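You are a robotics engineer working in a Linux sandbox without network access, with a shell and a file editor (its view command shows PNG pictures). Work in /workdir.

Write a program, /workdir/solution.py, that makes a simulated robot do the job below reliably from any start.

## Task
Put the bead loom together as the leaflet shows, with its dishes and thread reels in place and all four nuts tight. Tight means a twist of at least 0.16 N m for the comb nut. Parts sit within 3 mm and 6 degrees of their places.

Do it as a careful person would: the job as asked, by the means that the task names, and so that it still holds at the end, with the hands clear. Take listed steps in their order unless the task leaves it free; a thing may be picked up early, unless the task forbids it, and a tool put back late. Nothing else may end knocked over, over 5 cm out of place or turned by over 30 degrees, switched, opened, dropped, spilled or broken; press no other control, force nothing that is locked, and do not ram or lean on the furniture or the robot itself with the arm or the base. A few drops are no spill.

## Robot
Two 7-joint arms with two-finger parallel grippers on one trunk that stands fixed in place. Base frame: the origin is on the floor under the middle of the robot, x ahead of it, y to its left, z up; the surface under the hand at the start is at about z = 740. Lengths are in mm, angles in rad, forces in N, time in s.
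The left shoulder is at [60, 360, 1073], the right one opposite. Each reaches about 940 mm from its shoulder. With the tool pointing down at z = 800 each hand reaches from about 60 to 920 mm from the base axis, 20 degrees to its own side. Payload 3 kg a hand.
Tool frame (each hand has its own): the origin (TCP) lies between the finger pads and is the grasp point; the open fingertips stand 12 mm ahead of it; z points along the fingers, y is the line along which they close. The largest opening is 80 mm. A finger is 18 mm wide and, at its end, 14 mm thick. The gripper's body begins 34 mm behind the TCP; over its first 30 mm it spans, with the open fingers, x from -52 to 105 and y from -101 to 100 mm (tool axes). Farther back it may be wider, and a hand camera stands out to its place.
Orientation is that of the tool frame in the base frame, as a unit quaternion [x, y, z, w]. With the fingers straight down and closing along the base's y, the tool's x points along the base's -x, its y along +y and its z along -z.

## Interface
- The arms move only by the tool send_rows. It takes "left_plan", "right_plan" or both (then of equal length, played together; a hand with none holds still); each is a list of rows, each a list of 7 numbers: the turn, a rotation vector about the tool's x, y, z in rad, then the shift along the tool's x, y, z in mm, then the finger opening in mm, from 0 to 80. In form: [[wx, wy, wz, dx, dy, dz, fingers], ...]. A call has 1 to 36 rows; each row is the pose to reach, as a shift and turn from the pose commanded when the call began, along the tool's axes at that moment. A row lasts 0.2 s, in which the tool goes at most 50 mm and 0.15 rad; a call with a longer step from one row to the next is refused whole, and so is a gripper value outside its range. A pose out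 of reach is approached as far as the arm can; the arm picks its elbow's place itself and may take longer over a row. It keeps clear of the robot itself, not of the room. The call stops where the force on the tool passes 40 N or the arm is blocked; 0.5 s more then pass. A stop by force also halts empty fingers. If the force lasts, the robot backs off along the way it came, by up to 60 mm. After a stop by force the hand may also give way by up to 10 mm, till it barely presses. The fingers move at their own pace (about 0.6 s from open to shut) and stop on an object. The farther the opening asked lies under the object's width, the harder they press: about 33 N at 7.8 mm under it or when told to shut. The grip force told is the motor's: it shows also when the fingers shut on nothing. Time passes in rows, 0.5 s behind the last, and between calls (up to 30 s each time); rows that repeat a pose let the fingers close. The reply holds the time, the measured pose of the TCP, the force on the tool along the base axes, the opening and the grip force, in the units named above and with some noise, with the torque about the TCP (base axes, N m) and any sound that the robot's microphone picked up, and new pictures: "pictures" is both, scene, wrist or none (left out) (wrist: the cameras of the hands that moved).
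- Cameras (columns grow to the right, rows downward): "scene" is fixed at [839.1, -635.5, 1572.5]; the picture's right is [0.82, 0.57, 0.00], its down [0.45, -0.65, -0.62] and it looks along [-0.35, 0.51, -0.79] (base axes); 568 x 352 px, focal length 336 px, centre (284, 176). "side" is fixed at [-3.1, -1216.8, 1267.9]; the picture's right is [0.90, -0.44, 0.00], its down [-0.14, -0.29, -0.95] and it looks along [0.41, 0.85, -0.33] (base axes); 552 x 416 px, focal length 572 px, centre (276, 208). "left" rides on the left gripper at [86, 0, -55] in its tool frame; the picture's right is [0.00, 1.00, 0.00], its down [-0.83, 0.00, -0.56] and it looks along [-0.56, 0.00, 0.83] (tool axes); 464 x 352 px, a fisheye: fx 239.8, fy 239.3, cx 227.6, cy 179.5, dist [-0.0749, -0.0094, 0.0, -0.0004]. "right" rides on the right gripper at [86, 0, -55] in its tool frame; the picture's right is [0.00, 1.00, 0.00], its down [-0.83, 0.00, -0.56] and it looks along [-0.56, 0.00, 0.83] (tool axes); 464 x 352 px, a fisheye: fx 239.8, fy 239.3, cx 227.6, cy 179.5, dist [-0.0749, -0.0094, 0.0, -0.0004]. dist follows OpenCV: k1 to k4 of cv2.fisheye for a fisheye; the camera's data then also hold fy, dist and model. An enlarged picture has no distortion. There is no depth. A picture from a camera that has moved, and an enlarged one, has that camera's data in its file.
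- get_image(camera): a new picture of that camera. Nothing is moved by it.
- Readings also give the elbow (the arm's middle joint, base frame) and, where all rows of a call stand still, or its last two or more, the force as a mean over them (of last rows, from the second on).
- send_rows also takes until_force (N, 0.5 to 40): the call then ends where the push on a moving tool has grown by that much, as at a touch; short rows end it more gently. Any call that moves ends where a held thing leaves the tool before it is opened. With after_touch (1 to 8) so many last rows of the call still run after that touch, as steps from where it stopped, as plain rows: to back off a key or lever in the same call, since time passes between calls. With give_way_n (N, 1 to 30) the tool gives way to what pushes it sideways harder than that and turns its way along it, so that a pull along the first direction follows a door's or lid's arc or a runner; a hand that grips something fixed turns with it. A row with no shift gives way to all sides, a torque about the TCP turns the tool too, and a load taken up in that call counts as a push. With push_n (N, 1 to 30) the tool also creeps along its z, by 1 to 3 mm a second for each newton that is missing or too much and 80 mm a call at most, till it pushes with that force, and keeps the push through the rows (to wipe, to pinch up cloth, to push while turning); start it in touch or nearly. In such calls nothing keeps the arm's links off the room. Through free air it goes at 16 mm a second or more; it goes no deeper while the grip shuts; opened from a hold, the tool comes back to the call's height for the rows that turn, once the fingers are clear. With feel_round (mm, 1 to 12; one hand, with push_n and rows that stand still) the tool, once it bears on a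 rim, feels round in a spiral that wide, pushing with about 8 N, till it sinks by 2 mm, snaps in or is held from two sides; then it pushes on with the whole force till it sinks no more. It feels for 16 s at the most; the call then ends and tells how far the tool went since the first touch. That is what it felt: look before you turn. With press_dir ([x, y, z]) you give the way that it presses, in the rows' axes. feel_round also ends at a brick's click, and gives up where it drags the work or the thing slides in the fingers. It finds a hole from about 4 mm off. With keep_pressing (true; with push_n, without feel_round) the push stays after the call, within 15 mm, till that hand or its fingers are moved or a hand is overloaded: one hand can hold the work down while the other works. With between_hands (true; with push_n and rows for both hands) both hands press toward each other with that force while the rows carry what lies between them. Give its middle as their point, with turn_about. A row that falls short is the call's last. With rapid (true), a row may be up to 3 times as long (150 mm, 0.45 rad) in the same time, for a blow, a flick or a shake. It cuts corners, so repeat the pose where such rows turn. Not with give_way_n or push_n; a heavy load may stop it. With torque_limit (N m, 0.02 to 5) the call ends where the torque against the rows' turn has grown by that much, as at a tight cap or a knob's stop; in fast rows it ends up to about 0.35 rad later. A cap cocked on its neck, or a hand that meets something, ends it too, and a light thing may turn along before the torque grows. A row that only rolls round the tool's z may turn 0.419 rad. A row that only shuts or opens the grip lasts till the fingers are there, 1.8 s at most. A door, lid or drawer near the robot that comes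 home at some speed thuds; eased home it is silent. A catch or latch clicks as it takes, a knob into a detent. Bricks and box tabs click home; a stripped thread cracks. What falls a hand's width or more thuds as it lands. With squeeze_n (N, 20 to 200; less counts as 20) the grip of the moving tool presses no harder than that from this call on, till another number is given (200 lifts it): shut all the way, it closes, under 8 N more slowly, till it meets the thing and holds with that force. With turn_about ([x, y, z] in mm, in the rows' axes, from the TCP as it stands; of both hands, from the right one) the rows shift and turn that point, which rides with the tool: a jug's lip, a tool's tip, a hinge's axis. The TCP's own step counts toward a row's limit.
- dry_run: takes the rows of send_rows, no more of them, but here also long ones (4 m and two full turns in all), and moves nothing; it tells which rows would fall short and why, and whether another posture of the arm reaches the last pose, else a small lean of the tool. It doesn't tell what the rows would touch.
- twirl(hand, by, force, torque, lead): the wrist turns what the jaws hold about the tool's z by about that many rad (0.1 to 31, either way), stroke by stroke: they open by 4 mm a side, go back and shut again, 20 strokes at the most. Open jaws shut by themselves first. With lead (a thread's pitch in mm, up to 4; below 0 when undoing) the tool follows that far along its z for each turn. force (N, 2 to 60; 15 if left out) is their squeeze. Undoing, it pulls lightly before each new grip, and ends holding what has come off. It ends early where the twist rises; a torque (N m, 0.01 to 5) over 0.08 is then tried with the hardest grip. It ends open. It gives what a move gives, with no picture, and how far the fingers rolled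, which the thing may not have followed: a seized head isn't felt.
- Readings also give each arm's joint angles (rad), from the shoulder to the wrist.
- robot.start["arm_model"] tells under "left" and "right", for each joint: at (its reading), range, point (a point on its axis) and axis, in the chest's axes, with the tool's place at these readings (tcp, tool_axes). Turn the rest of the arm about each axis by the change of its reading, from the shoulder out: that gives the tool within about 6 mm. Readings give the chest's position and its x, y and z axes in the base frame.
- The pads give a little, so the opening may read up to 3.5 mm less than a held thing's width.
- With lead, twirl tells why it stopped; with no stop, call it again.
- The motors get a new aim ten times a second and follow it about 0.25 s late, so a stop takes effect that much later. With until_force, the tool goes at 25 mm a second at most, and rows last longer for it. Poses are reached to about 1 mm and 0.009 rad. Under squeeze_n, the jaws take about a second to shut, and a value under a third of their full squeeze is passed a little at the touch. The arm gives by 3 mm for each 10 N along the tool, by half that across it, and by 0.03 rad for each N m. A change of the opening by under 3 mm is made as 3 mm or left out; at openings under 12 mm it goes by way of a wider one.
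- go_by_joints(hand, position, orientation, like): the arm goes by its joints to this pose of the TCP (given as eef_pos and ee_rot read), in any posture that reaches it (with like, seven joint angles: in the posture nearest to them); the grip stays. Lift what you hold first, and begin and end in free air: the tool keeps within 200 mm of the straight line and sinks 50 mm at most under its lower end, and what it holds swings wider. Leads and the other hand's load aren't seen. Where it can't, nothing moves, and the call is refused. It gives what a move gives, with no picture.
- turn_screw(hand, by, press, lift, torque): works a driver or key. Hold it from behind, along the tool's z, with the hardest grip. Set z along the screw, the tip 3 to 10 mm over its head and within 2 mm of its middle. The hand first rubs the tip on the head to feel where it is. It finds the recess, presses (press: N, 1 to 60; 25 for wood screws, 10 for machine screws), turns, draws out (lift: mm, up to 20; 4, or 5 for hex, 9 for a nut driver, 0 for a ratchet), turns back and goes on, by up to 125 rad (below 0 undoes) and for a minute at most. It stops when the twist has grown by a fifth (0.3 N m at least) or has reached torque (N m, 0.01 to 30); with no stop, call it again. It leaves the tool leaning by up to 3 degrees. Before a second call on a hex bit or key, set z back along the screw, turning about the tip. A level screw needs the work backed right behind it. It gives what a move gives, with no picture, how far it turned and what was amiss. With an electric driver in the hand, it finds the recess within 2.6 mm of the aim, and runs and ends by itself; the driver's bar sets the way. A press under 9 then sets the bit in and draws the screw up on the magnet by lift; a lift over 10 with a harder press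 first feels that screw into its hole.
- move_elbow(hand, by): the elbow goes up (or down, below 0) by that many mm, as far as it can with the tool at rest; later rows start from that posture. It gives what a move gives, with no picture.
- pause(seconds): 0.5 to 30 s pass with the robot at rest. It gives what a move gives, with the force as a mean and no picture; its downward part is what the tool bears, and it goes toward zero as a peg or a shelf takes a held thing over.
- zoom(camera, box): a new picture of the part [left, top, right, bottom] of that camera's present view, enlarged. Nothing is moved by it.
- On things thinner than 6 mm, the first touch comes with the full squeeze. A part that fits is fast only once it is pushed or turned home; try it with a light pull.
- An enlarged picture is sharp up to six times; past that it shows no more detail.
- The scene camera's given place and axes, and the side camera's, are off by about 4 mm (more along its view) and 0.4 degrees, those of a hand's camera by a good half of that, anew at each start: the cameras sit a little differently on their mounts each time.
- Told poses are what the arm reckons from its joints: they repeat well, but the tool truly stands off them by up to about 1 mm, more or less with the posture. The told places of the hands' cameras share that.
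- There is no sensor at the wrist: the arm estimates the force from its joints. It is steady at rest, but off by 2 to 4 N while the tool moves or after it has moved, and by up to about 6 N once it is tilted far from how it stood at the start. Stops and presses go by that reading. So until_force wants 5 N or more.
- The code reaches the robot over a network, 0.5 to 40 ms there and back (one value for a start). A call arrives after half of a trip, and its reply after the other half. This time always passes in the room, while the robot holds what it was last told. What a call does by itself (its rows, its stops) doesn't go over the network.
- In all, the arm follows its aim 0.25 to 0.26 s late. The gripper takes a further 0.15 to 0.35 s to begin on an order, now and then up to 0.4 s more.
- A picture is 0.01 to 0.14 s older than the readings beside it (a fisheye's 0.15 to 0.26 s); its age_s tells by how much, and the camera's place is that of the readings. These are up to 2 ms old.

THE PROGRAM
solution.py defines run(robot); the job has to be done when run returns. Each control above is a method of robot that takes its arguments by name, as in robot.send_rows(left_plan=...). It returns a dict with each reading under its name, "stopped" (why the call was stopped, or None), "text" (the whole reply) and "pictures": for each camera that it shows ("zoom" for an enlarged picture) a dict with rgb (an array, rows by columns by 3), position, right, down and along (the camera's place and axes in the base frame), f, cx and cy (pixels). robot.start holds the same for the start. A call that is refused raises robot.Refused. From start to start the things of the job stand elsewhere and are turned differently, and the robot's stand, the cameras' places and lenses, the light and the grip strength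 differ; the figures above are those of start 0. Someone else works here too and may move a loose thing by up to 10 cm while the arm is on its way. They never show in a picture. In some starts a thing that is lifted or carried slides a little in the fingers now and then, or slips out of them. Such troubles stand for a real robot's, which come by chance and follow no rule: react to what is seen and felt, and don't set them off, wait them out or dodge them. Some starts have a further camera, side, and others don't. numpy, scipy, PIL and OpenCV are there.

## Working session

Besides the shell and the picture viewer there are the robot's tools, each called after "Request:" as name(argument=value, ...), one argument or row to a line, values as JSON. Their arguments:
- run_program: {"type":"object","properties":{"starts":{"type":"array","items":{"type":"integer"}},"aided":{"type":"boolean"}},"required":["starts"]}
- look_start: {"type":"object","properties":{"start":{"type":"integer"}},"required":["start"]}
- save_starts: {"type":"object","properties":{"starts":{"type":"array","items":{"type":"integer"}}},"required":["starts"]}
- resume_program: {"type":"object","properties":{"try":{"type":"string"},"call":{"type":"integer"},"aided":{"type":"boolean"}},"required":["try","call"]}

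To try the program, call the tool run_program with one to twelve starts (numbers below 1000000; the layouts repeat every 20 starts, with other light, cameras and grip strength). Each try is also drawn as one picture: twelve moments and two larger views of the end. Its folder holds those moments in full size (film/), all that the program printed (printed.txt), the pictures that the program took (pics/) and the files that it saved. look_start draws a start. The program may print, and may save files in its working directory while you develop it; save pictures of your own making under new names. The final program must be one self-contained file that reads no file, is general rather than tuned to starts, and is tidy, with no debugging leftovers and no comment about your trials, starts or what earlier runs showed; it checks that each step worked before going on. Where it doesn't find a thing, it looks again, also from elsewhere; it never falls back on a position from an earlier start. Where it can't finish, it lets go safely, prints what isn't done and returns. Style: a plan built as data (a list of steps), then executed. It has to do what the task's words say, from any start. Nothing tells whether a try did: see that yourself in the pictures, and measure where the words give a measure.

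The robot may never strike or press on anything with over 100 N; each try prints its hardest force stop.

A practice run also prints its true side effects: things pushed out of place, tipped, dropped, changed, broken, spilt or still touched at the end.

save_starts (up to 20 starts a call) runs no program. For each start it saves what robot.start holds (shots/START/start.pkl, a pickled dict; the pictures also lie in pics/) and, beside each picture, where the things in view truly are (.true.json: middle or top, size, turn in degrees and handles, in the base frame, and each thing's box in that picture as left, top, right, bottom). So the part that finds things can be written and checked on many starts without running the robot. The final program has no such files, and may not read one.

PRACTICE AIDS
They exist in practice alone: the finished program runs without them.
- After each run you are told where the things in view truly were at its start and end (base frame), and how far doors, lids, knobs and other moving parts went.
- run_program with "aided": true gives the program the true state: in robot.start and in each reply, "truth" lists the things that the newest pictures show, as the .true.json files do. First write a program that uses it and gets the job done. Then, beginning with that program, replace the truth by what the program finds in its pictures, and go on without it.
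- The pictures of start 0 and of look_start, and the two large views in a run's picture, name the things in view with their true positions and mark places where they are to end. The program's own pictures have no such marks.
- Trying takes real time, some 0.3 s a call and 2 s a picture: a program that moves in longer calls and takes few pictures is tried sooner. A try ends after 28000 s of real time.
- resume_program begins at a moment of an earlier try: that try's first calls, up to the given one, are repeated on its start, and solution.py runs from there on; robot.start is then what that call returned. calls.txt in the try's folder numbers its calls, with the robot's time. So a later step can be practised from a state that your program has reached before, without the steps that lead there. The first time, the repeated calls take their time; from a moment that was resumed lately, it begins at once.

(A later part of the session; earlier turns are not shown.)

View /workdir/v/a.png

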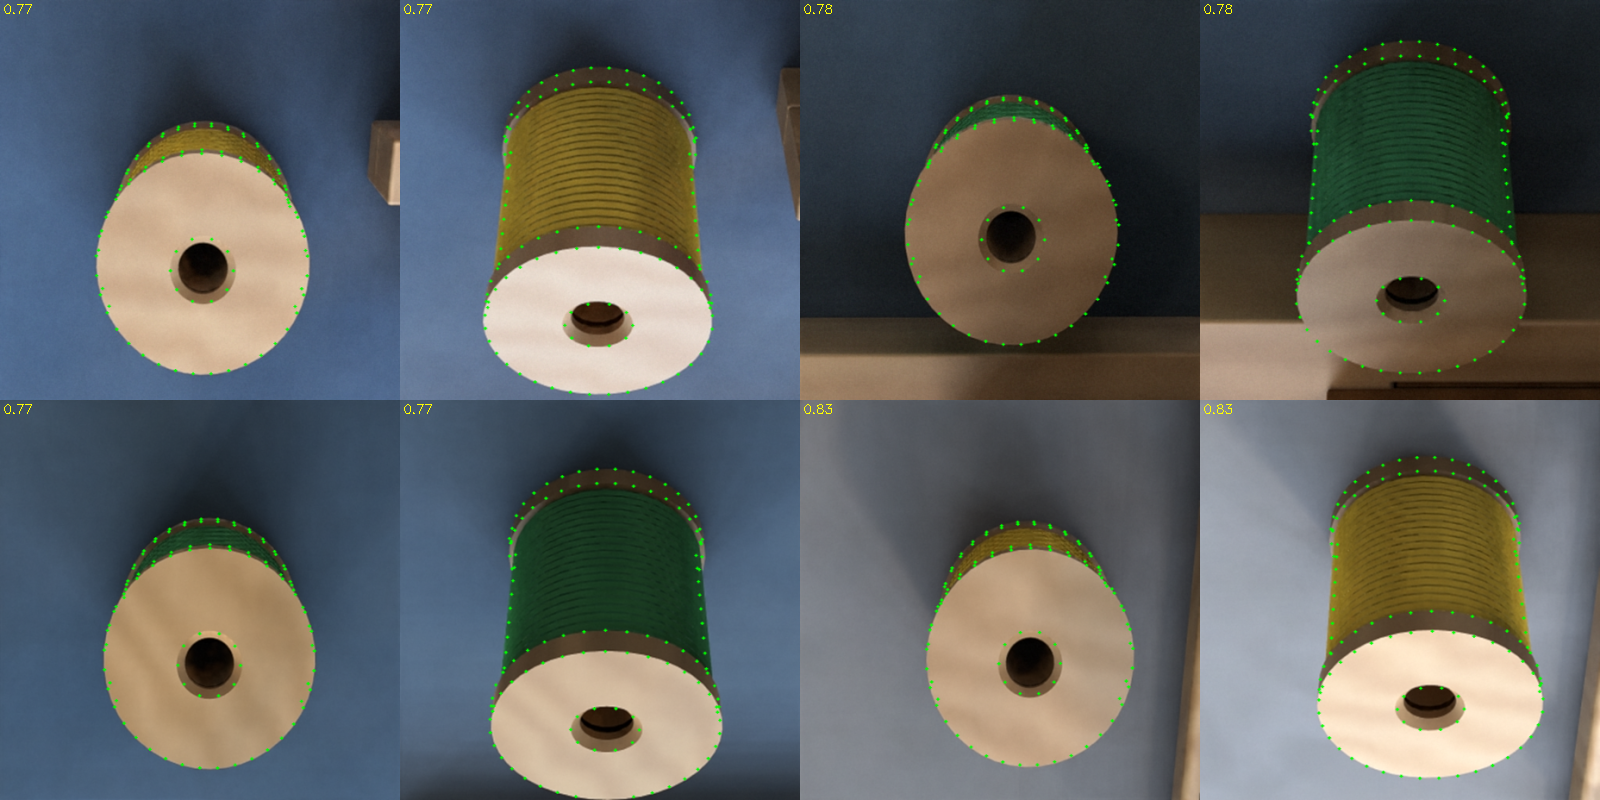

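```bash
cd /workdir; ls; ls dev dev/src runs; wc -l dev/src/*; cat dev/src/10_head.py dev/src/20_shapes.py
```

```text
dev
pics
runs
shots
solution.py
start0
tools_truth.py
v
dev:
build.py
cal.pkl
explib.py
lay.py
load.py
m1.py
m2.py
m3.py
m4.py
m5.py
m6.py
m7.py
meas.py
mont.py
src
t_cal.py
t_cal2.py
t_dims.py
t_fing.py
t_fing2.py
t_ik.py
t_ortho.py
t_rel.py
t_settle.py
t_show.py
t_tray.py
x_board.npy
x_collect.py
x_settle.py

dev/src:
10_head.py
20_shapes.py
30_vision.py
35_find.py
40_arm.py
50_room.py

runs:
002_start0
003_start0
004_start0
005_start0
006_start0
007_start0
008_start4
009_start4
010_start0
010_start1
010_start10
010_start11
010_start12
010_start13
010_start15
010_start17
010_start3
010_start4
010_start6
010_start8
011_start10
011_start17
   70 dev/src/10_head.py
  164 dev/src/20_shapes.py
  209 dev/src/30_vision.py
   33 dev/src/35_find.py
  164 dev/src/40_arm.py
  145 dev/src/50_room.py
  785 total
"""Put the bead loom together as its leaflet shows.

The job is the list PLAN.  For each step the part is found with a hand camera,
taken, measured again in the fingers, set into its seat under a force limit and
then checked by sight.  Lengths are mm, angles rad; poses are 4 x 4 matrices.
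"""
import itertools
from dataclasses import dataclass
from functools import cached_property

import cv2
import numpy as np
from scipy.spatial import ConvexHull
from scipy.spatial.transform import Rotation

# ------------------------------------------------------------------ geometry

X, Y, Z = np.eye(3)
DOWN = np.diag([-1.0, 1.0, -1.0])  # tool pointing down, its camera towards the robot
rad = np.radians
norm = np.linalg.norm


def turn(vector):
    return cv2.Rodrigues(np.asarray(vector, float))[0]


def turn_vector(matrix):
    return Rotation.from_matrix(matrix[:3, :3]).as_rotvec()


def unit(vector):
    return vector / (norm(vector, axis=-1, keepdims=True) + 1e-12)


def swing(a, b):
    """The shortest turn that takes direction a to direction b."""
    axis = np.cross(a, b)
    if norm(axis) < 1e-9:
        return np.eye(3) if a @ b > 0 else turn(np.pi * unit(np.cross(a, [0.6, 0.8, 0.01])))
    return turn(unit(axis) * np.arctan2(norm(axis), a @ b))


def angle(a, b):
    return np.arccos(np.clip(a @ b, -1, 1))


def pose(place=(0, 0, 0), axes=np.eye(3)):
    result = np.eye(4)
    result[:3, :3], result[:3, 3] = axes, place
    return result


def invert(frame):
    return pose(-frame[:3, 3] @ frame[:3, :3], frame[:3, :3].T)


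def apply(frame, points):
    return np.asarray(points, float) @ frame[:3, :3].T + frame[:3, 3]


def shifted(frame, by):
    return pose(frame[:3, 3] + by, frame[:3, :3])


def nudged(frame, change):
    """The frame shifted by change[:3] and turned by change[3:], in its parent's axes."""
    return pose(frame[:3, 3] + change[:3], turn(change[3:]) @ frame[:3, :3])


# -------------------------------------------------------------------- shapes

def box(xs, ys, zs):
    return np.array(list(itertools.product(xs, ys, zs)), float)


def ring(radius, z, at=(0, 0), corners=36):
    a = np.linspace(0, 2 * np.pi, corners + 1)
    return np.c_[at[0] + radius * np.cos(a), at[1] + radius * np.sin(a), np.full(corners + 1, z)]


def drum(radius, zs, at=(0, 0)):
    return np.vstack([ring(radius, z, at, 12)[1:] for z in zs])


def frame_line(xs, ys, z):
    return np.array([(xs[i], ys[j], z) for i, j in ((0, 0), (1, 0), (1, 1), (0, 1), (0, 0))], float)


def prism_lines(outline, depth):
    """All edges of the closed polygon `outline` drawn out by the vector `depth`."""
    outline = np.array(outline, float)
    return [outline, outline + depth] + [np.array([p, p + depth]) for p in outline[1:]]


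def along_line(line, spacing):
    """Evenly spaced points of a polyline, and its direction at each."""
    steps = np.diff(line, axis=0)
    ends = np.cumsum(norm(steps, axis=1))
    count = max(1, round(ends[-1] / spacing))
    at = (np.arange(count) + 0.5) * ends[-1] / count
    i = np.searchsorted(ends, at)
    return line[i + 1] - unit(steps[i]) * (ends[i] - at)[:, None], unit(steps[i])


class Shape:
    """A rigid thing: convex solids for its bulk, lines and barrels for the edges a camera sees.

    A barrel is an upright cylinder (radius, (z0, z1), (x, y)), whose outline depends on the eye.
    """

    def __init__(self, solids, lines=(), barrels=(), spacing=2.5, mesh=6):
        self.solids, self.mesh = [np.asarray(s, float) for s in solids], mesh
        self.corners = np.vstack(self.solids)
        self.radius = norm(self.corners, axis=1).max()
        faces = [np.unique(ConvexHull(s).equations.round(6), axis=0) for s in self.solids]
        self.faces = np.array([np.resize(f, (max(map(len, faces)), 4)) for f in faces])
        samples = [along_line(np.asarray(line, float), spacing) for line in lines]
        self.points = np.vstack([s[0] for s in samples] + [np.empty((0, 3))])
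        self.tangents = np.vstack([s[1] for s in samples] + [np.empty((0, 3))])
        self.rungs = np.array([(*at, z, radius) for radius, (z0, z1), at in barrels
                               for z in np.arange(z0 + spacing / 2, z1, spacing)]).reshape(-1, 4)

    def hides(self, points, eye, margin=-0.25):
        """Which points (in the shape's frame) have the shape between them and the eye."""
        near = points @ self.faces[:, :, :3].reshape(-1, 3).T + self.faces[:, :, 3].ravel() - margin
        near = near.reshape(len(points), *self.faces.shape[:2])
        drop = near - (self.faces[:, :, :3] @ eye + self.faces[:, :, 3] - margin)
        cut = near / np.where(np.abs(drop) < 1e-9, 1e-9, drop)
        enter = np.where(drop > -1e-9, cut, 0).max(2)
        leave = np.where(drop > -1e-9, 1, cut).min(2)
        return (np.maximum(enter, 0) < np.minimum(leave, 1)).any(1)

    def outline(self, eye):
        """Points and directions of the edges that face the eye, all in the shape's frame."""
        away = (eye - self.rungs[:, :3]) * [1, 1, 0]
        k = np.minimum(self.rungs[:, 3:] / (norm(away, axis=1, keepdims=True) + 1e-9), 1)
        front, side = unit(away) * k, np.cross(Z, unit(away)) * np.sqrt(1 - k * k)
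        limbs = [self.rungs[:, :3] + self.rungs[:, 3:] * (front + s * side) for s in (1, -1)]
        points = np.vstack([self.points, *limbs])
        tangents = np.vstack([self.tangents, np.tile(Z, (2 * len(self.rungs), 1))])
        seen = ~self.hides(points, eye) & (np.abs((unit(eye - points) * tangents).sum(1)) < 0.96)
        return points[seen], tangents[seen]

    @cached_property
    def skin(self):
        """Points spread over the surface, about `mesh` apart."""
        cloud = []
        for solid in self.solids:
            for a, b, c in solid[ConvexHull(solid).simplices]:
                n = int(max(norm(a - b), norm(b - c), norm(c - a)) / self.mesh * 1.5) + 1
                i, j = (k.ravel() / n for k in np.mgrid[:n + 1, :n + 1])
                cloud.append((a + np.outer(i, b - a) + np.outer(j, c - a))[i + j < 1.001])
        cloud = np.vstack(cloud)
        keep = np.unique((cloud / self.mesh).round(), axis=0, return_index=True)[1]
        return np.vstack([self.corners, cloud[keep]])


def turned(drums, rings, spacing=2.5):
    """A part turned on a lathe, from its drums (radius, (z0, z1)) and its rings (radius, z)."""
    return Shape([drum(*d) for d in drums], [ring(*r) for r in rings],
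                 [(*d, (0, 0)) for d in drums], spacing)


SIDES = (-1, 1)

# The turned parts and the comb have their origin at their middle.
DISH = turned([(22, (-11, 11))], [(22, 11), (19, 11), (22, -10)], 3.5)
REEL = turned([(13.2, (-16, -13)), (12.2, (-13, 13)), (13.2, (13, 16))],
              [(13.2, 16), (13.2, 13), (13.2, -13), (13.2, -16), (4.3, 16), (4.3, -16)])
NUT = turned([(11.7, (-3, 7)), (7.5, (-7, -3))], [(11.4, 7), (11.4, -3), (7.5, -7), (3, 7), (3, -7)], 2)
ROLLER = turned([(12, (-35, 35)), (4, (-55, -35)), (4, (35, 55))],
                [(11.7, 35), (11.7, -35), (3.7, 55), (3.7, -55)], 3)
COMB = Shape([box((-54, 54), (-8, 8), (-6, 6)), box((-22, 22), (-3, 3), (6, 11.5))],
             prism_lines(frame_line((-54, 54), (-8, 8), -6), 12 * Z)
             + [ring(3.25, 6 * up, (42 * s, 0)) for s in SIDES for up in SIDES], spacing=3)

# The cheek's origin is the middle of its tenon's root; y runs from the slot towards the stud.
STUD_Y, STUD_TOP, SLOT_Y, SLOT_FLOOR, CHEEK_TOP, TENON = 13, 88, -17, 32, 66, 16
CHEEK_PROFILE = [(-30, 0), (-30, 48), (-23, 48), (-21.4, 46), (-21.4, 32), (-12.6, 32), (-12.6, 46), (-11, 48),
                 (-6, 48), (1, 66), (25, 66), (25, 0), (15, 0), (15, -16), (-15, -16), (-15, 0), (-30, 0)]
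CHEEK = Shape([box((-6, 6), (-30, 25), (0, 32)), box((-6, 6), (-30, -21.4), (30, 48)),
               box((-6, 6), (-12.6, 25), (30, 48)), box((-6, 6), (-15, 15), (-TENON, 2)),
               np.vstack([box((-6, 6), (-6, 25), (47, 48)), box((-6, 6), (1, 25), (CHEEK_TOP,))]),
               drum(2.5, (CHEEK_TOP, STUD_TOP), (0, STUD_Y))],
              prism_lines([(-6, y, z) for y, z in CHEEK_PROFILE], 12 * X) + [ring(1.7, STUD_TOP, (0, STUD_Y))],
              [(2.5, (CHEEK_TOP, STUD_TOP - 1), (0, STUD_Y))], 3)

# The tray's frame lies on the table under the middle of the board, x away from the robot, y to its left.
TABLE_Z, MAT, RACK_TOP, BOARD_TOP, RECESS_FLOOR, PIN_TOP = 740, 12, 32, 36, 28, 76
TRAY_X, TRAY_Y = (-200, 80), (-370, 370)
MORTISE_X, MORTISE_Y, RECESS_X, PIN_X, PIN_Y = 42, 125, -22, 38, 34
RACK_X, RACK_YS, CRADLE_X, ROLLER_Y, COMB_Y = 35, (215, 315), -120, 255, 195
TRAY = Shape(
    [box(TRAY_X, TRAY_Y, (0, MAT)), box((-62, 62), (-160, 160), (MAT, BOARD_TOP))]
    + [solid * [1, s, 1] for s in SIDES for solid in
       [box((15, 55), (181, 349), (MAT, RACK_TOP)), drum(2.5, (BOARD_TOP, PIN_TOP), (PIN_X, PIN_Y))]
       + [box((x - 4, x + 4), ys, (MAT, top)) for x in (-140, -100)
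          for ys, top in (((182, 208), 19), ((236, 274), 20), ((236, 242.5), 32), ((267.5, 274), 32))]],
    [frame_line((-62, 62), (-160, 160), BOARD_TOP)]
    + [ring(22.8, BOARD_TOP, (RECESS_X, PIN_Y * s)) for s in SIDES]
    + [frame_line((-6.4, 6.4), (-15.4, 15.4), BOARD_TOP) + [MORTISE_X * t, MORTISE_Y * s, 0]
       for s in SIDES for t in SIDES], spacing=4)

# The leaflet, an A3 sheet on a stand; its frame lies under the middle of its lower edge.
SHEET = np.array([(0, -210, 2), (0, 210, 2), (148.5, 210, 259), (148.5, -210, 259), (0, -210, 2)])
LEAFLET = Shape([np.vstack([SHEET, box((0, 195), (-210, 210), (0,))])], [SHEET], spacing=10)

# Room that the arms keep out of: the wall on the left, the table's clutter on the right and,
# until the leaflet is measured, all that lies behind the tray.
SURROUNDINGS = Shape([box((-400, 700), (600, 750), (0, 1500)), box((-250, 700), (-850, -570), (0, 220)),
                      box((160, 700), (-850, -485), (0, 270))])
BACKDROP = Shape([np.vstack([box((90, 700), (-600, 600), (0,)), box((235, 700), (-600, 600), (262,))])])

# The hand in its tool frame.  FINGER is the one on the +y side, with its pad at y = 0.
PAD_HALF, PAD_FROM, PAD_TO = 8.75, -5.5, 12
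FINGER = Shape([box((-PAD_HALF, PAD_HALF), (0, 14.5), (PAD_FROM, PAD_TO)),
                np.vstack([box((-9.5, 9.5), (8, 15), (PAD_FROM,)), box((-10.5, 10.5), (12, 26.5), (-24, -34))])],
               [[(x * PAD_HALF, 2.5, PAD_FROM), (x * PAD_HALF, 7, PAD_FROM)] for x in SIDES]
               + [[(x * 8.0, 2, 11.1), (x * 8.0, 13.5, 11.1)] for x in SIDES]
               + [[(x * PAD_HALF, y, -4), (x * PAD_HALF, y, 9)] for x in SIDES for y in (9.5, 14.4)], spacing=1.2, mesh=5)
PALM = Shape([np.vstack([box((-19, 19), (-96, 96), (-34,)), box((-21, 21), (-103, 103), (-42,)),
                         box((-32, 32), (-103, 103), (-103,))]),
              box((-53, -30), (-22, 22), (-82, -39)), drum(48, (-190, -100)), box((-35, 35), (-104, 104), (-142, -103))], mesh=14)
LENS = Shape([box((78, 112), (-15, 15), (-82, -43)),
              np.vstack([box((30,), (-6, 6), (-97, -84)), box((86,), (-6, 6), (-77, -64))])], mesh=12)
HAND_SKIN = np.vstack([PALM.skin, LENS.skin])
CAMERA = pose((86, 0, -55), turn(-0.5974 * Y) @ turn(Z * np.pi / 2))


def finger_frames(opening):
    return [pose(Y * s * opening / 2, np.diag([s, s, 1.0])) for s in SIDES]
```

```bash
cd /workdir; cat dev/src/30_vision.py dev/src/35_find.py
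```

```text
# -------------------------------------------------------------------- vision

def camera_pose(picture):
    axes = np.array([picture["right"], picture["down"], picture["along"]], float).T
    return pose(picture["position"], Rotation.from_matrix(axes).as_matrix())


class View:
    """A picture, its camera's pose, and the (shape, pose) pairs that stand in its way."""

    def __init__(self, picture, camera=None, blockers=()):
        self.rgb, self.blockers = picture["rgb"], list(blockers)
        self.camera = camera_pose(picture) if camera is None else camera
        self.focal, self.centre = picture["f"], np.array([picture["cx"], picture["cy"]]) - 0.5
        self.fisheye = picture["dist"] if picture.get("model") == "fisheye" else None
        self.size = np.array(self.rgb.shape[1::-1])
        self.blurred = {}

    @property
    def eye(self):
        return self.camera[:3, 3]

    def pixels(self, local):
        if self.fisheye is None:
            return self.centre + self.focal * local[..., :2] / np.maximum(local[..., 2:], 1)
        off_axis = np.arctan2(norm(local[..., :2], axis=-1, keepdims=True), local[..., 2:])
        bent = off_axis * np.polyval([*self.fisheye[::-1], 1], np.minimum(off_axis, 1.3) ** 2)
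        return self.centre + self.focal * bent * unit(local[..., :2])

    def project(self, points):
        return self.pixels(apply(invert(self.camera), points))

    def inside(self, pixels):
        return ((pixels > 3) & (pixels < self.size - 4)).all(-1)

    def blocked(self, points, others=()):
        hidden = np.zeros(len(points), bool)
        for shape, frame in [*self.blockers, *others]:
            back = invert(frame)
            hidden |= shape.hides(apply(back, points), apply(back, self.eye))
        return hidden

    def smooth(self, level):
        """The picture blurred by 0.8 * 2 ** level pixels, on a scale that shade changes little."""
        if level not in self.blurred:
            blurred = cv2.GaussianBlur(self.rgb.astype(np.float32), (0, 0), 0.8 * 2 ** level)
            self.blurred[level] = 100 * np.log(blurred + 40)
        return self.blurred[level]

    def colours(self, points, image=None):
        pixels = self.project(points).astype(np.float32)
        return cv2.remap(self.rgb if image is None else image, pixels[..., 0], pixels[..., 1], cv2.INTER_LINEAR)

    def outline(self, shape, frame, others=()):
        """The shape's edges that this view shows when the shape is at `frame`."""
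        points, tangents = shape.outline(apply(invert(frame), self.eye))
        world = apply(frame, points)
        seen = self.inside(self.project(world))
        seen[seen] = ~self.blocked(world[seen], others)
        return points[seen], tangents[seen]

    def find_edges(self, local, tangents, reach):
        """Look across each expected edge (camera frame), up to `reach` mm, for the true one.

        Returns its pixels, its normals, the pixels per mm and how clear each edge is (0 to 1).
        """
        pixels = self.pixels(local)
        along = unit(self.pixels(local + 0.1 * tangents) - pixels)
        across = along[:, ::-1] * [-1, 1]
        scale = self.focal / local[:, 2]
        step = max(0.5, reach * scale.mean() / 14)
        level = int(np.clip(np.log2(step) + 0.7, 0, 3))
        offsets = np.arange(-16, 17) * step
        profile = 0
        for sideways in np.array([-2, -1, 0, 1, 2]) * 2 ** level:
            at = (pixels[:, None] + across[:, None] * offsets[:, None] + along[:, None] * sideways).astype(np.float32)
            profile += cv2.remap(self.smooth(level), at[..., 0], at[..., 1], cv2.INTER_LINEAR,
                                 borderMode=cv2.BORDER_REPLICATE) / 5
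        slope = norm(profile[:, 2:] - profile[:, :-2], axis=2) * 2 ** level / (2 * step)
        peaks = slope[:, 1:-1] * (slope[:, 1:-1] >= np.maximum(slope[:, 2:], slope[:, :-2]))
        nearness = np.exp(-0.5 * (offsets[2:-2] / (0.6 * max(reach * scale.mean(), 2.5))) ** 2)
        best = np.argmax(np.sqrt(np.minimum(peaks, 25)) * nearness, axis=1)
        before, top, after = (slope[np.arange(len(best)), best + i] for i in range(3))
        offset = offsets[best + 2] + step * np.clip((after - before) / np.maximum(4 * top - 2 * (before + after), 1e-6),
                                                    -0.5, 0.5)
        clarity = np.clip((peaks[np.arange(len(best)), best] - 1.2) / 2.8, 0, 1)
        return pixels + across * offset[:, None], across, scale, clarity

    def edge_maps(self, scale, cell):
        """For each of 8 directions, how clear an edge of it lies near each cell of `cell` mm."""
        level = int(np.clip(np.log2(cell * scale / 2.5) + 0.5, 0, 3))
        gx, gy = (cv2.Sobel(self.smooth(level), cv2.CV_32F, i, 1 - i, scale=2 ** level / 8) for i in (1, 0))
        xx, yy, xy = (gx * gx).sum(2), (gy * gy).sum(2), (gx * gy).sum(2)
        clarity = np.clip((np.sqrt(xx + yy) - 1.2) / 6, 0, 1) ** 0.7
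        heading = 0.5 * np.arctan2(2 * xy, xx - yy)
        wide = cv2.getStructuringElement(cv2.MORPH_ELLIPSE, (2 * int(0.7 * cell * scale) + 1,) * 2)
        maps = []
        for a in np.arange(8) * np.pi / 8:
            response = cv2.dilate((clarity * np.cos(heading - a) ** 12).astype(np.float32), wide)
            maps.append(cv2.GaussianBlur(response, (0, 0), 0.5 * cell * scale))
        return np.array(maps)


def adjust(sightings, values, spread, reaches):
    """Least-squares fit of parameters to the edges in pictures.

    A sighting is (view, shape, frame, others, placing); placing(parameters) is the shape's pose in the
    camera's frame, and frame is roughly its pose in the room, for telling what is hidden.  `spread`
    says how far each parameter is likely to be from zero.  Returns the parameters and, for each
    sighting, how well each of its edge points is borne out (0 to 1).
    """
    values, trust = np.array(values, float), 1 / np.asarray(spread, float) ** 2
    outlines = [view.outline(shape, frame, others) for view, shape, frame, others, _ in sightings]
    used = [(s[0], s[4], *o) for s, o in zip(sightings, outlines) if len(o[0])]
    if not used:
        return values, [np.empty(0) for _ in sightings]

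    def find(reach):
        frames = [placing(values) for _, placing, _, _ in used]
        return [view.find_edges(apply(frame, points), tangents @ frame[:3, :3].T, reach)
                for (view, _, points, tangents), frame in zip(used, frames)]

    def misses(trial, found):
        return np.concatenate([((view.pixels(apply(placing(trial), points)) - at) * across).sum(1) / scale
                               for (view, placing, points, _), (at, across, scale, _) in zip(used, found)])

    for reach in reaches:
        found = find(reach)
        grain = np.maximum(0.2, 0.7 / np.concatenate([f[2] for f in found]))
        clarity = np.concatenate([f[3] for f in found])
        miss = misses(values, found)
        slopes = np.stack([(misses(values + 1e-4 * e, found) - miss) / 1e-4 for e in np.eye(len(values))], axis=1)
        change = np.zeros(len(values))
        for width in (0.8, 0.5, 0.3, 0.3):
            weight = clarity / (1 + ((miss + slopes @ change) / np.maximum(width * reach, grain)) ** 2) ** 2
            weight = weight / (2 * np.maximum(grain, 0.15 * reach)) ** 2
            change = -np.linalg.solve(slopes.T @ (slopes * weight[:, None]) + np.diag(trust),
                                      slopes.T @ (weight * miss) + trust * values)
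        values += change
    found = find(0.8)
    grain = np.maximum(0.35, 0.9 / np.concatenate([f[2] for f in found]))
    support = np.concatenate([f[3] for f in found]) * np.exp(-0.5 * (misses(values, found) / grain) ** 2)
    return values, np.split(support, np.cumsum([len(o[0]) for o in outlines])[:-1])


@dataclass
class Fit:
    frame: np.ndarray
    support: np.ndarray

    @property
    def share(self):
        """The share of the expected edges that is really there."""
        return self.support.sum() / (len(self.support) + 6)

    @property
    def evidence(self):
        return (self.support - 0.4).sum() / np.sqrt(len(self.support) + 20)


def refine(shape, frame, views, others=(), spread=(5, 5, 5, 0.2, 0.2, 0.2), reaches=(2.5, 1.5, 1, 0.6), axes=np.eye(3)):
    """Fit the shape's pose to the views; `spread` is the likely error along and about `axes`."""
    def moved(change):
        return nudged(frame, np.r_[axes @ change[:3], axes @ change[3:]])

    change = np.zeros(6)
    for some in (reaches[:-2], reaches[-2:]):
        here = moved(change)
        sightings = [(v, shape, here, others, lambda c, back=invert(v.camera): back @ moved(c)) for v in views]
        if some:
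            change, support = adjust(sightings, change, spread, some)
    return Fit(moved(change), np.concatenate(support))


def search(shape, views, others, frames, shifts, keep=5, cell=1.2):
    """The most promising poses among `frames`, each moved by each of `shifts`."""
    middle = np.mean([frame[:3, 3] for frame in frames], axis=0)
    setups = []
    for view in views:
        maps = view.edge_maps(view.focal / apply(invert(view.camera), middle)[2], cell)
        moves = (view.project(middle + shifts) - view.project(middle)).round().astype(int)
        pad = np.abs(moves).max() + 1
        maps = np.pad(maps, ((0, 0), (pad, pad), (pad, pad)), constant_values=0.3)
        setups.append((view, maps, pad, moves[:, 1] * maps.shape[2] + moves[:, 0]))
    ranked = []
    for frame in frames:
        total, count = np.zeros(len(shifts)), 20
        for view, maps, pad, moves in setups:
            points, tangents = view.outline(shape, frame, others)
            pixels = view.project(apply(frame, points))
            along = view.project(apply(frame, points + 0.1 * tangents)) - pixels
            heading = (np.arctan2(along[:, 0], -along[:, 1]) * 8 / np.pi).round().astype(int) % 8
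            u, v = (pixels.round().astype(int) + pad).T
            cells = (heading * maps.shape[1] + v) * maps.shape[2] + u
            total += maps.ravel()[cells[:, None] + moves].sum(0) - 0.35 * len(cells)
            count += len(cells)
        ranked.append((total.max() / np.sqrt(count), shifted(frame, shifts[total.argmax()])))
    ranked.sort(key=lambda entry: -entry[0])
    return [frame for _, frame in ranked[:keep]]


def grid(*ranges):
    return np.stack(np.meshgrid(*ranges, indexing="ij"), -1).reshape(-1, len(ranges)).astype(float)


def span(reach, step):
    return np.arange(-round(reach / step), round(reach / step) + 1) * step


def tints(rgb):
    """Masks of the colours that matter here, for an array of pixels."""
    r, g, b = np.moveaxis(rgb.astype(np.float32) + 6, -1, 0)
    return {"blue": (b > 1.3 * r) & (b > 1.05 * g),
            "red": (r > 1.9 * g) & (r > 1.7 * b) & (g < 1.25 * b),
            "wood": (r > 1.22 * b) & (r > 1.05 * g) & (r < 1.5 * g) & (b > 0.55 * g),
            "yellow": (g > 1.8 * b) & (r > 0.95 * g) & (r < 1.55 * g),
            "green": (g > 1.35 * r) & (g > 1.2 * b)}


def find_tray(views, cell=4.0):
    """The tray's pose to about a centimetre, from its blue mat and wooden board, and how well they match."""
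    xs, ys = np.arange(-100, 1300, cell), np.arange(-900, 900, cell)
    shown = {}
    for tint, height in (("blue", MAT), ("wood", BOARD_TOP)):
        points = grid(xs, ys, [TABLE_Z + height]).reshape(len(xs), len(ys), 3)
        seen = sum(view.inside(view.project(points)) for view in views)
        shown[tint] = (sum(tints(view.colours(points))[tint] for view in views) / np.maximum(seen, 1)).astype(np.float32)
    reach = span(460, cell)
    best = (0, None)
    for yaw in span(0.6, 0.02):
        x, y, _ = (grid(reach, reach, [0]) @ turn(Z * yaw)).T.reshape(3, len(reach), len(reach))
        off_mat = np.maximum(np.abs(x - np.mean(TRAY_X)) - np.ptp(TRAY_X) / 2, np.abs(y) - TRAY_Y[1])
        off_board = np.maximum(np.abs(x) - 62, np.abs(y) - 160)
        regions = {"blue": ((off_mat < 0) & (off_board > 0), (off_mat > 0) & (off_mat < 40) | (off_board < 0)),
                   "wood": (off_board < 0, (off_board > 0) & (off_board < 20))}
        match = sum(cv2.matchTemplate(shown[tint], (on / on.sum() - off / off.sum()).astype(np.float32), cv2.TM_CCORR)
                    for tint, (on, off) in regions.items()) / 2
        i, j = np.unravel_index(match.argmax(), match.shape)
        if match[i, j] > best[0]:
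            best = match[i, j], pose((xs[i] + reach[-1], ys[j] + reach[-1], TABLE_Z), turn(Z * yaw))
    return best[1], best[0]
```

```bash
cd /workdir; cat dev/src/40_arm.py dev/src/50_room.py
```

```text
# ---------------------------------------------------------------------- arms

class Setback(Exception):
    """A step went wrong in a way that another attempt may mend."""


class Arm:
    """One arm: its readings, its moves, its camera and a model of its joints."""

    def __init__(self, robot, name):
        self.robot, self.name, self.side = robot, name, 1 if name == "left" else -1
        model = robot.start["arm_model"][name]
        chest = pose(robot.start["chest position"], np.array(robot.start["chest axes"]).T)
        self.pivots, self.axes = apply(chest, model["point"]), unit(np.array(model["axis"]) @ chest[:3, :3].T)
        self.rest_tool = chest @ pose(model["tcp"], Rotation.from_matrix(np.array(model["tool_axes"]).T).as_matrix())
        self.rest_joints, self.limits = np.array(model["at"]), np.array(model["range"])
        self.lens = robot.start["pictures"][name]
        self.mount = CAMERA
        self.read(robot.start)
        self.aim, self.grip = self.tool, 80.0  # what was last commanded
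        self.load = None  # (shape, pose in the tool frame) of what the fingers hold
        self.parked = False

    def read(self, reply):
        name = self.name
        self.tool = pose(reply[name + "_eef_pos"], Rotation.from_quat(reply[name + "_ee_rot"]).as_matrix())
        self.joints, self.force = np.array(reply[name + "_joint angles"]), np.array(reply[name + "_force"])
        self.opening = reply[name + "_gripper_width"]
        return reply

    # ---- kinematics

    def forward(self, joints):
        """The tool's pose, the joints' pivots and their axes."""
        moved, pivots, axes = np.eye(4), [], []
        for pivot, axis, change in zip(self.pivots, self.axes, joints - self.rest_joints):
            pivots.append(apply(moved, pivot))
            axes.append(moved[:3, :3] @ axis)
            spin = turn(axis * change)
            moved = moved @ pose(pivot - spin @ pivot, spin)
        return moved @ self.rest_tool, np.array(pivots), np.array(axes)

    def follow(self, joints, goal):
        """The joints nearest to `joints` that reach `goal` with room to spare, or None."""
        for _ in range(8):
            tool, pivots, axes = self.forward(joints)
            error = np.r_[(goal[:3, 3] - tool[:3, 3]) / 400, turn_vector(goal[:3, :3] @ tool[:3, :3].T)]
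            if norm(error) < 0.004:
                spare = np.minimum(joints - self.limits[:, 0], self.limits[:, 1] - joints)
                return joints if spare.min() > 0.1 and joints[3] > 0.62 else None
            slopes = np.vstack([np.cross(axes, tool[:3, 3] - pivots).T / 400, axes.T])
            joints = joints + slopes.T @ np.linalg.solve(slopes @ slopes.T + 1e-3 * np.eye(6), error)
        return None

    def may_reach(self, tools):
        """A quick test, for many tool poses at once, of the arm's length and the wrist's range."""
        away = tools[:, :3, 3] - 207 * tools[:, :3, 2] - self.pivots[0]
        twist = np.arctan2(-tools[:, 0, 1], tools[:, 1, 1]) - np.arctan2(away[:, 1], away[:, 0]) + self.side * np.pi / 4
        return (np.abs(norm(away, axis=1) - 550) < 240) & (np.cos(twist) > np.cos(2.7))

    def link_skin(self, joints):
        """Points on the underside of the wrist and the forearm."""
        tool, pivots, _ = self.forward(joints)
        middles = [apply(tool, -207 * Z), *np.linspace(pivots[5], pivots[3], 6)]
        return np.vstack([middle + np.vstack([drum(66, (-45,)), -75 * Z]) for middle in middles])

    def heading(self, frame):
        """The tool's lean (a turn vector) and its turn about the vertical, within the wrist's range."""
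        lean = swing(-Z, frame[:3, 2])
        flat = lean.T @ frame[:3, :3] @ DOWN
        away = frame[:3, 3] - self.pivots[0]
        middle = np.arctan2(away[1], away[0]) - self.side * np.pi / 4
        return turn_vector(lean), middle + (np.arctan2(flat[1, 0], flat[0, 0]) - middle + np.pi) % (2 * np.pi) - np.pi

    def line(self, start, goal, step, turn_step=0.13):
        """Poses on the straight way from start to goal; the wrist turns the way its stops allow."""
        (lean0, yaw0), (lean1, yaw1) = self.heading(start), self.heading(goal)
        if norm(turn_vector(invert(start) @ goal)) < 0.2:
            yaw1 = yaw0 + (yaw1 - yaw0 + np.pi) % (2 * np.pi) - np.pi
        way = goal[:3, 3] - start[:3, 3]
        count = max(1, int(np.ceil(max(norm(way) / step, (norm(lean1 - lean0) + abs(yaw1 - yaw0)) / turn_step))))
        return [pose(start[:3, 3] + way * t, turn(lean0 + (lean1 - lean0) * t) @ turn(Z * (yaw0 + (yaw1 - yaw0) * t)) @ DOWN)
                for t in np.arange(1, count + 1) / count]

    # ---- moves

    def plan(self, frames, grips):
        """Rows for these poses; their turn vectors run on smoothly past half a turn."""
        rows, last = [], np.zeros(3)
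        for frame, grip in zip(frames, grips):
            step = invert(self.aim) @ frame
            short = turn_vector(step)
            last = min(short, short - 2 * np.pi * unit(short), key=lambda vector: norm(vector - last))
            rows.append([*map(float, last), *map(float, step[:3, 3]), float(grip)])
        return {self.name + "_plan": rows}

    def reaches(self, corners):
        """Whether the robot itself finds the way through these poses in reach."""
        frames = [f for a, b in zip([self.aim] + corners, corners) for f in self.line(a, b, 400, 0.8)]
        return "fall short" not in self.robot.dry_run(**self.plan(frames, [self.grip] * len(frames)))["text"]

    def send(self, frames, grips=None, **options):
        """Play poses as rows.  Returns why the arm stopped early, or None."""
        grips = grips or [self.grip] * len(frames)
        for first in range(0, len(frames), 36):
            some = frames[first:first + 36]
            reply = self.read(self.robot.send_rows(**self.plan(some, grips[first:]), **options))
            self.grip = grips[first + len(some) - 1]
            astray = norm(self.tool[:3, 3] - some[-1][:3, 3]) > 2.5 or norm(turn_vector(invert(self.tool) @ some[-1])) > 0.02
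            self.aim = self.tool if reply["stopped"] or astray else some[-1]
            if reply["stopped"]:
                return reply["stopped"]
        return None

    def tour(self, corners, opening=None):
        """Go up, across and down through free air; the fingers take their opening on the way across."""
        frames, grips = [], []
        for leg, (a, b) in enumerate(zip([self.aim] + corners, corners)):
            if leg == 1 and opening is not None:
                self.grip = float(opening)
            if leg == 1 or not np.allclose(a, b):
                rows = self.line(a, b, 45 if leg == 1 else 30) + [b]
                frames, grips = frames + rows, grips + [self.grip] * len(rows)
        self.arrive(self.send(frames + frames[-1:], grips + grips[-1:]), corners[-1])

    def move(self, goal, step=20):
        """A short straight move through free air."""
        self.arrive(self.send(self.line(self.aim, goal, step) + [goal]), goal)

    def arrive(self, stopped, goal):
        if stopped or norm(self.tool[:3, 3] - goal[:3, 3]) > 10:
            raise Setback(f"the {self.name} arm did not get where it should: {stopped}")

    def trim(self, goal):
        """Work off the error that the joints' friction leaves."""
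        for _ in range(4):
            error = np.r_[goal[:3, 3] - self.tool[:3, 3], turn_vector(goal[:3, :3] @ self.tool[:3, :3].T)]
            if norm(error[:2]) < 0.35 and abs(error[2]) < 0.7 and norm(error[3:]) < 0.006:
                break
            self.move(nudged(self.aim, 0.7 * error))

    def set_grip(self, opening, **options):
        self.grip = float(np.clip(opening, 0, 80))
        return self.send([self.aim], **options)

    # ---- camera

    def body(self):
        """The hand, and what it holds, as (shape, pose) pairs."""
        pieces = [(PALM, np.eye(4))] + [(FINGER, f) for f in finger_frames(self.opening)] + [self.load] * bool(self.load)
        return [(shape, self.tool @ frame) for shape, frame in pieces]

    def look(self, points):
        """An enlarged picture that takes in these points."""
        whole = View(self.lens, self.tool @ self.mount)
        pixels = whole.project(points)
        low = np.clip(pixels.min(0), 0, whole.size - 40).astype(int)
        high = np.clip(pixels.max(0), low + 40, whole.size).astype(int)
        picture = self.robot.zoom(camera=self.name, box=[*map(int, low), *map(int, high)])["pictures"]["zoom"]
        self.tool = pose(self.tool[:3, 3], camera_pose(picture)[:3, :3] @ CAMERA[:3, :3].T)
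        view = View(picture, self.tool @ self.mount, self.body())
        view.tool, view.opening = self.tool, self.opening
        return view

# ---------------------------------------------------------------------- room

class Relief:
    """The height of all that stands on the table, for telling what a hand would meet."""

    CELL, ORIGIN, SIZE = 2.0, np.array([-300, -1000]), np.array([850, 1000])

    def __init__(self, things):
        self.height, self.widened = np.full(self.SIZE, TABLE_Z, np.float32), {}
        for shape, frame in things:
            for solid, faces in zip(shape.solids, shape.faces):
                cells = self.cells(apply(frame, solid))
                window = tuple(slice(low, high + 1) for low, high in zip(cells.min(0), cells.max(0)))
                places = np.moveaxis(np.mgrid[window], 0, -1) * self.CELL + self.ORIGIN
                normals = faces[:, :3] @ frame[:3, :3].T
                level = np.abs(normals[:, 2]) < 0.05
                room = normals @ frame[:3, 3] - faces[:, 3] - places @ normals[:, :2].T
                room[..., level] += 0.7 - normals[level, 2] * apply(frame, solid)[:, 2].mean()
                bounds = room[..., ~level] / normals[~level, 2]
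                top, bottom = bounds[..., normals[~level, 2] > 0].min(-1), bounds[..., normals[~level, 2] < 0].max(-1)
                within = (room[..., level] > 0).all(-1) & (top > bottom)
                self.height[window] = np.maximum(self.height[window], np.where(within, top, 0))

    def cells(self, points):
        return np.clip(((points[..., :2] - self.ORIGIN) / self.CELL).round().astype(int), 0, self.SIZE - 1)

    def under(self, points, margin=0):
        """The height of the highest thing within `margin`, sideways, of each point."""
        if margin not in self.widened:
            size = 2 * int(margin / self.CELL) + 1
            self.widened[margin] = cv2.dilate(self.height, cv2.getStructuringElement(cv2.MORPH_ELLIPSE, (size, size)))
        cells = self.cells(points)
        return self.widened[margin][cells[..., 0], cells[..., 1]]

    def gap(self, frames, points, margin):
        """For each frame, how far the points that it carries stay above things."""
        placed = points @ frames[:, :3, :3].transpose(0, 2, 1) + frames[:, None, :3, 3]
        return (placed[..., 2] - self.under(placed, margin)).min(1)

    def spare(self, tools, opening, margin, load=None):
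        """For each tool pose, the height that the hand and its load have to spare; below zero they do not fit."""
        points = [apply(frame, FINGER.skin) for frame in finger_frames(opening)]
        if load:
            points.append(apply(load[1], load[0].skin))
        return np.minimum(self.gap(tools, np.vstack(points), margin) - 1, self.gap(tools, HAND_SKIN, margin + 4) - 4)

    def hides(self, points, eyes, margin=0):
        """Which points have something between them and the eyes (one eye, or one for each point)."""
        rays = eyes - points
        rays = rays / np.maximum(rays[..., 2:], 1)
        hidden = np.zeros(rays.shape[:-1], bool)
        for height in np.r_[2:40:4, 40:130:8]:
            samples = points + height * rays
            hidden |= samples[..., 2] < self.under(samples, margin)
        return hidden


class Room:
    """What is known of the workplace: the arms, the tray, the leaflet and the parts."""

    def __init__(self, robot):
        self.robot, self.arms = robot, [Arm(robot, name) for name in ("left", "right")]
        self.table = self.tray = self.leaflet = None
        self.parts = []

    def things(self, without=None):
        """(shape, pose) pairs of all that stands on the table."""
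        fixed = [(TRAY, self.tray), (LEAFLET, self.leaflet)]
        loose = [(part.kind.shape, part.frame) for part in self.parts if part is not without]
        return [(shape, frame) for shape, frame in fixed + loose if frame is not None]

    def relief(self, without=None):
        bounds = [(SURROUNDINGS, self.table)] + [(BACKDROP, self.table)] * (self.leaflet is None)
        return Relief(bounds + self.things(without))

    def arms_for(self, place):
        """The arms, the better placed one first."""
        return sorted(self.arms, key=lambda arm: norm(arm.pivots[0] - place))


# -------------------------------------------------------------------- travel

def raised(frame, level):
    return shifted(frame, Z * max(0, level - frame[2, 3]))


def route(arm, relief, start, joints, goal, opening, load):
    """The lowest safe way up, across and down: its corners and the joints at its end, or None."""
    for level in np.arange(min(start[2, 3], goal[2, 3]), TABLE_Z + 500, 12):
        corners = [start, raised(start, level), raised(goal, level), goal]
        across = np.array(corners[1:2] + arm.line(*corners[1:3], 14, 0.12))
        if relief.spare(across, opening, 10, load).min() > 8:
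            break
    else:
        return None
    for frame in (f for a, b in zip(corners, corners[1:]) for f in arm.line(a, b, 60, 0.25)):
        joints = arm.follow(joints, frame)
        if joints is None or relief.gap(np.eye(4)[None], arm.link_skin(joints), 14)[0] < 0:
            return None
    return corners[1:], joints


def travel(room, arm, goal, relief, opening=None):
    """Take the hand to `goal`, clear of everything.  Returns False, with nothing moved, if there is no way."""
    opening = arm.opening if opening is None else opening
    for other in room.arms:
        if other is not arm and not other.parked:
            park(room, other)
    way = route(arm, relief, arm.aim, arm.joints, goal, opening, arm.load)
    if not way or not arm.reaches(way[0]):
        return False
    arm.parked = False
    arm.tour(way[0], None if arm.load else opening)
    return True


def park(room, arm):
    arm.parked = True
    home = pose((500, 380 * arm.side, TABLE_Z + 480), DOWN)
    way = route(arm, room.relief(), arm.aim, arm.joints, home, arm.opening, arm.load)
    arm.tour(way[0] if way else [raised(arm.aim, home[2, 3]), home])


def vantage(point, yaw, slant, distance):
    """The upright tool pose whose camera sees `point` from this far, `slant` off the vertical."""
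    axes = turn(Z * yaw)
    eye = point + distance * axes @ [-np.sin(slant), 0, np.cos(slant)]
    return pose(eye - axes @ DOWN @ CAMERA[:3, 3], axes @ DOWN)


def go_and_look(room, arm, relief, points, yaw, slant, distance=135):
    """A picture of the points from the free and open viewpoint that is nearest to the one asked for."""
    middle = (points.min(0) + points.max(0)) / 2
    options = grid(span(np.pi, np.pi / 6)[1:], [0, 0.25, 0.5], [0, 30, 70, 120, 190])
    tools = np.array([vantage(middle, yaw + a, slant + (0.2 - slant) * b, distance + c) for a, b, c in options])
    opening = arm.opening if arm.load else 80
    eyes = (tools @ CAMERA)[:, None, :3, 3]
    lifted = np.c_[points[:, :2], np.maximum(points[:, 2], relief.under(points))]
    cost = np.abs(options) @ [0.3, 2 * slant, 0.012] + 4 * relief.hides(lifted, eyes).mean(1)
    cost[(relief.spare(tools, opening, 10, arm.load) < 8) | ~arm.may_reach(tools)] = np.inf
    for i in np.argsort(cost)[:min(25, np.isfinite(cost).sum())]:
        if travel(room, arm, tools[i], relief, opening):
            return arm.look(points)
    raise Setback(f"the {arm.name} camera finds no viewpoint")
```

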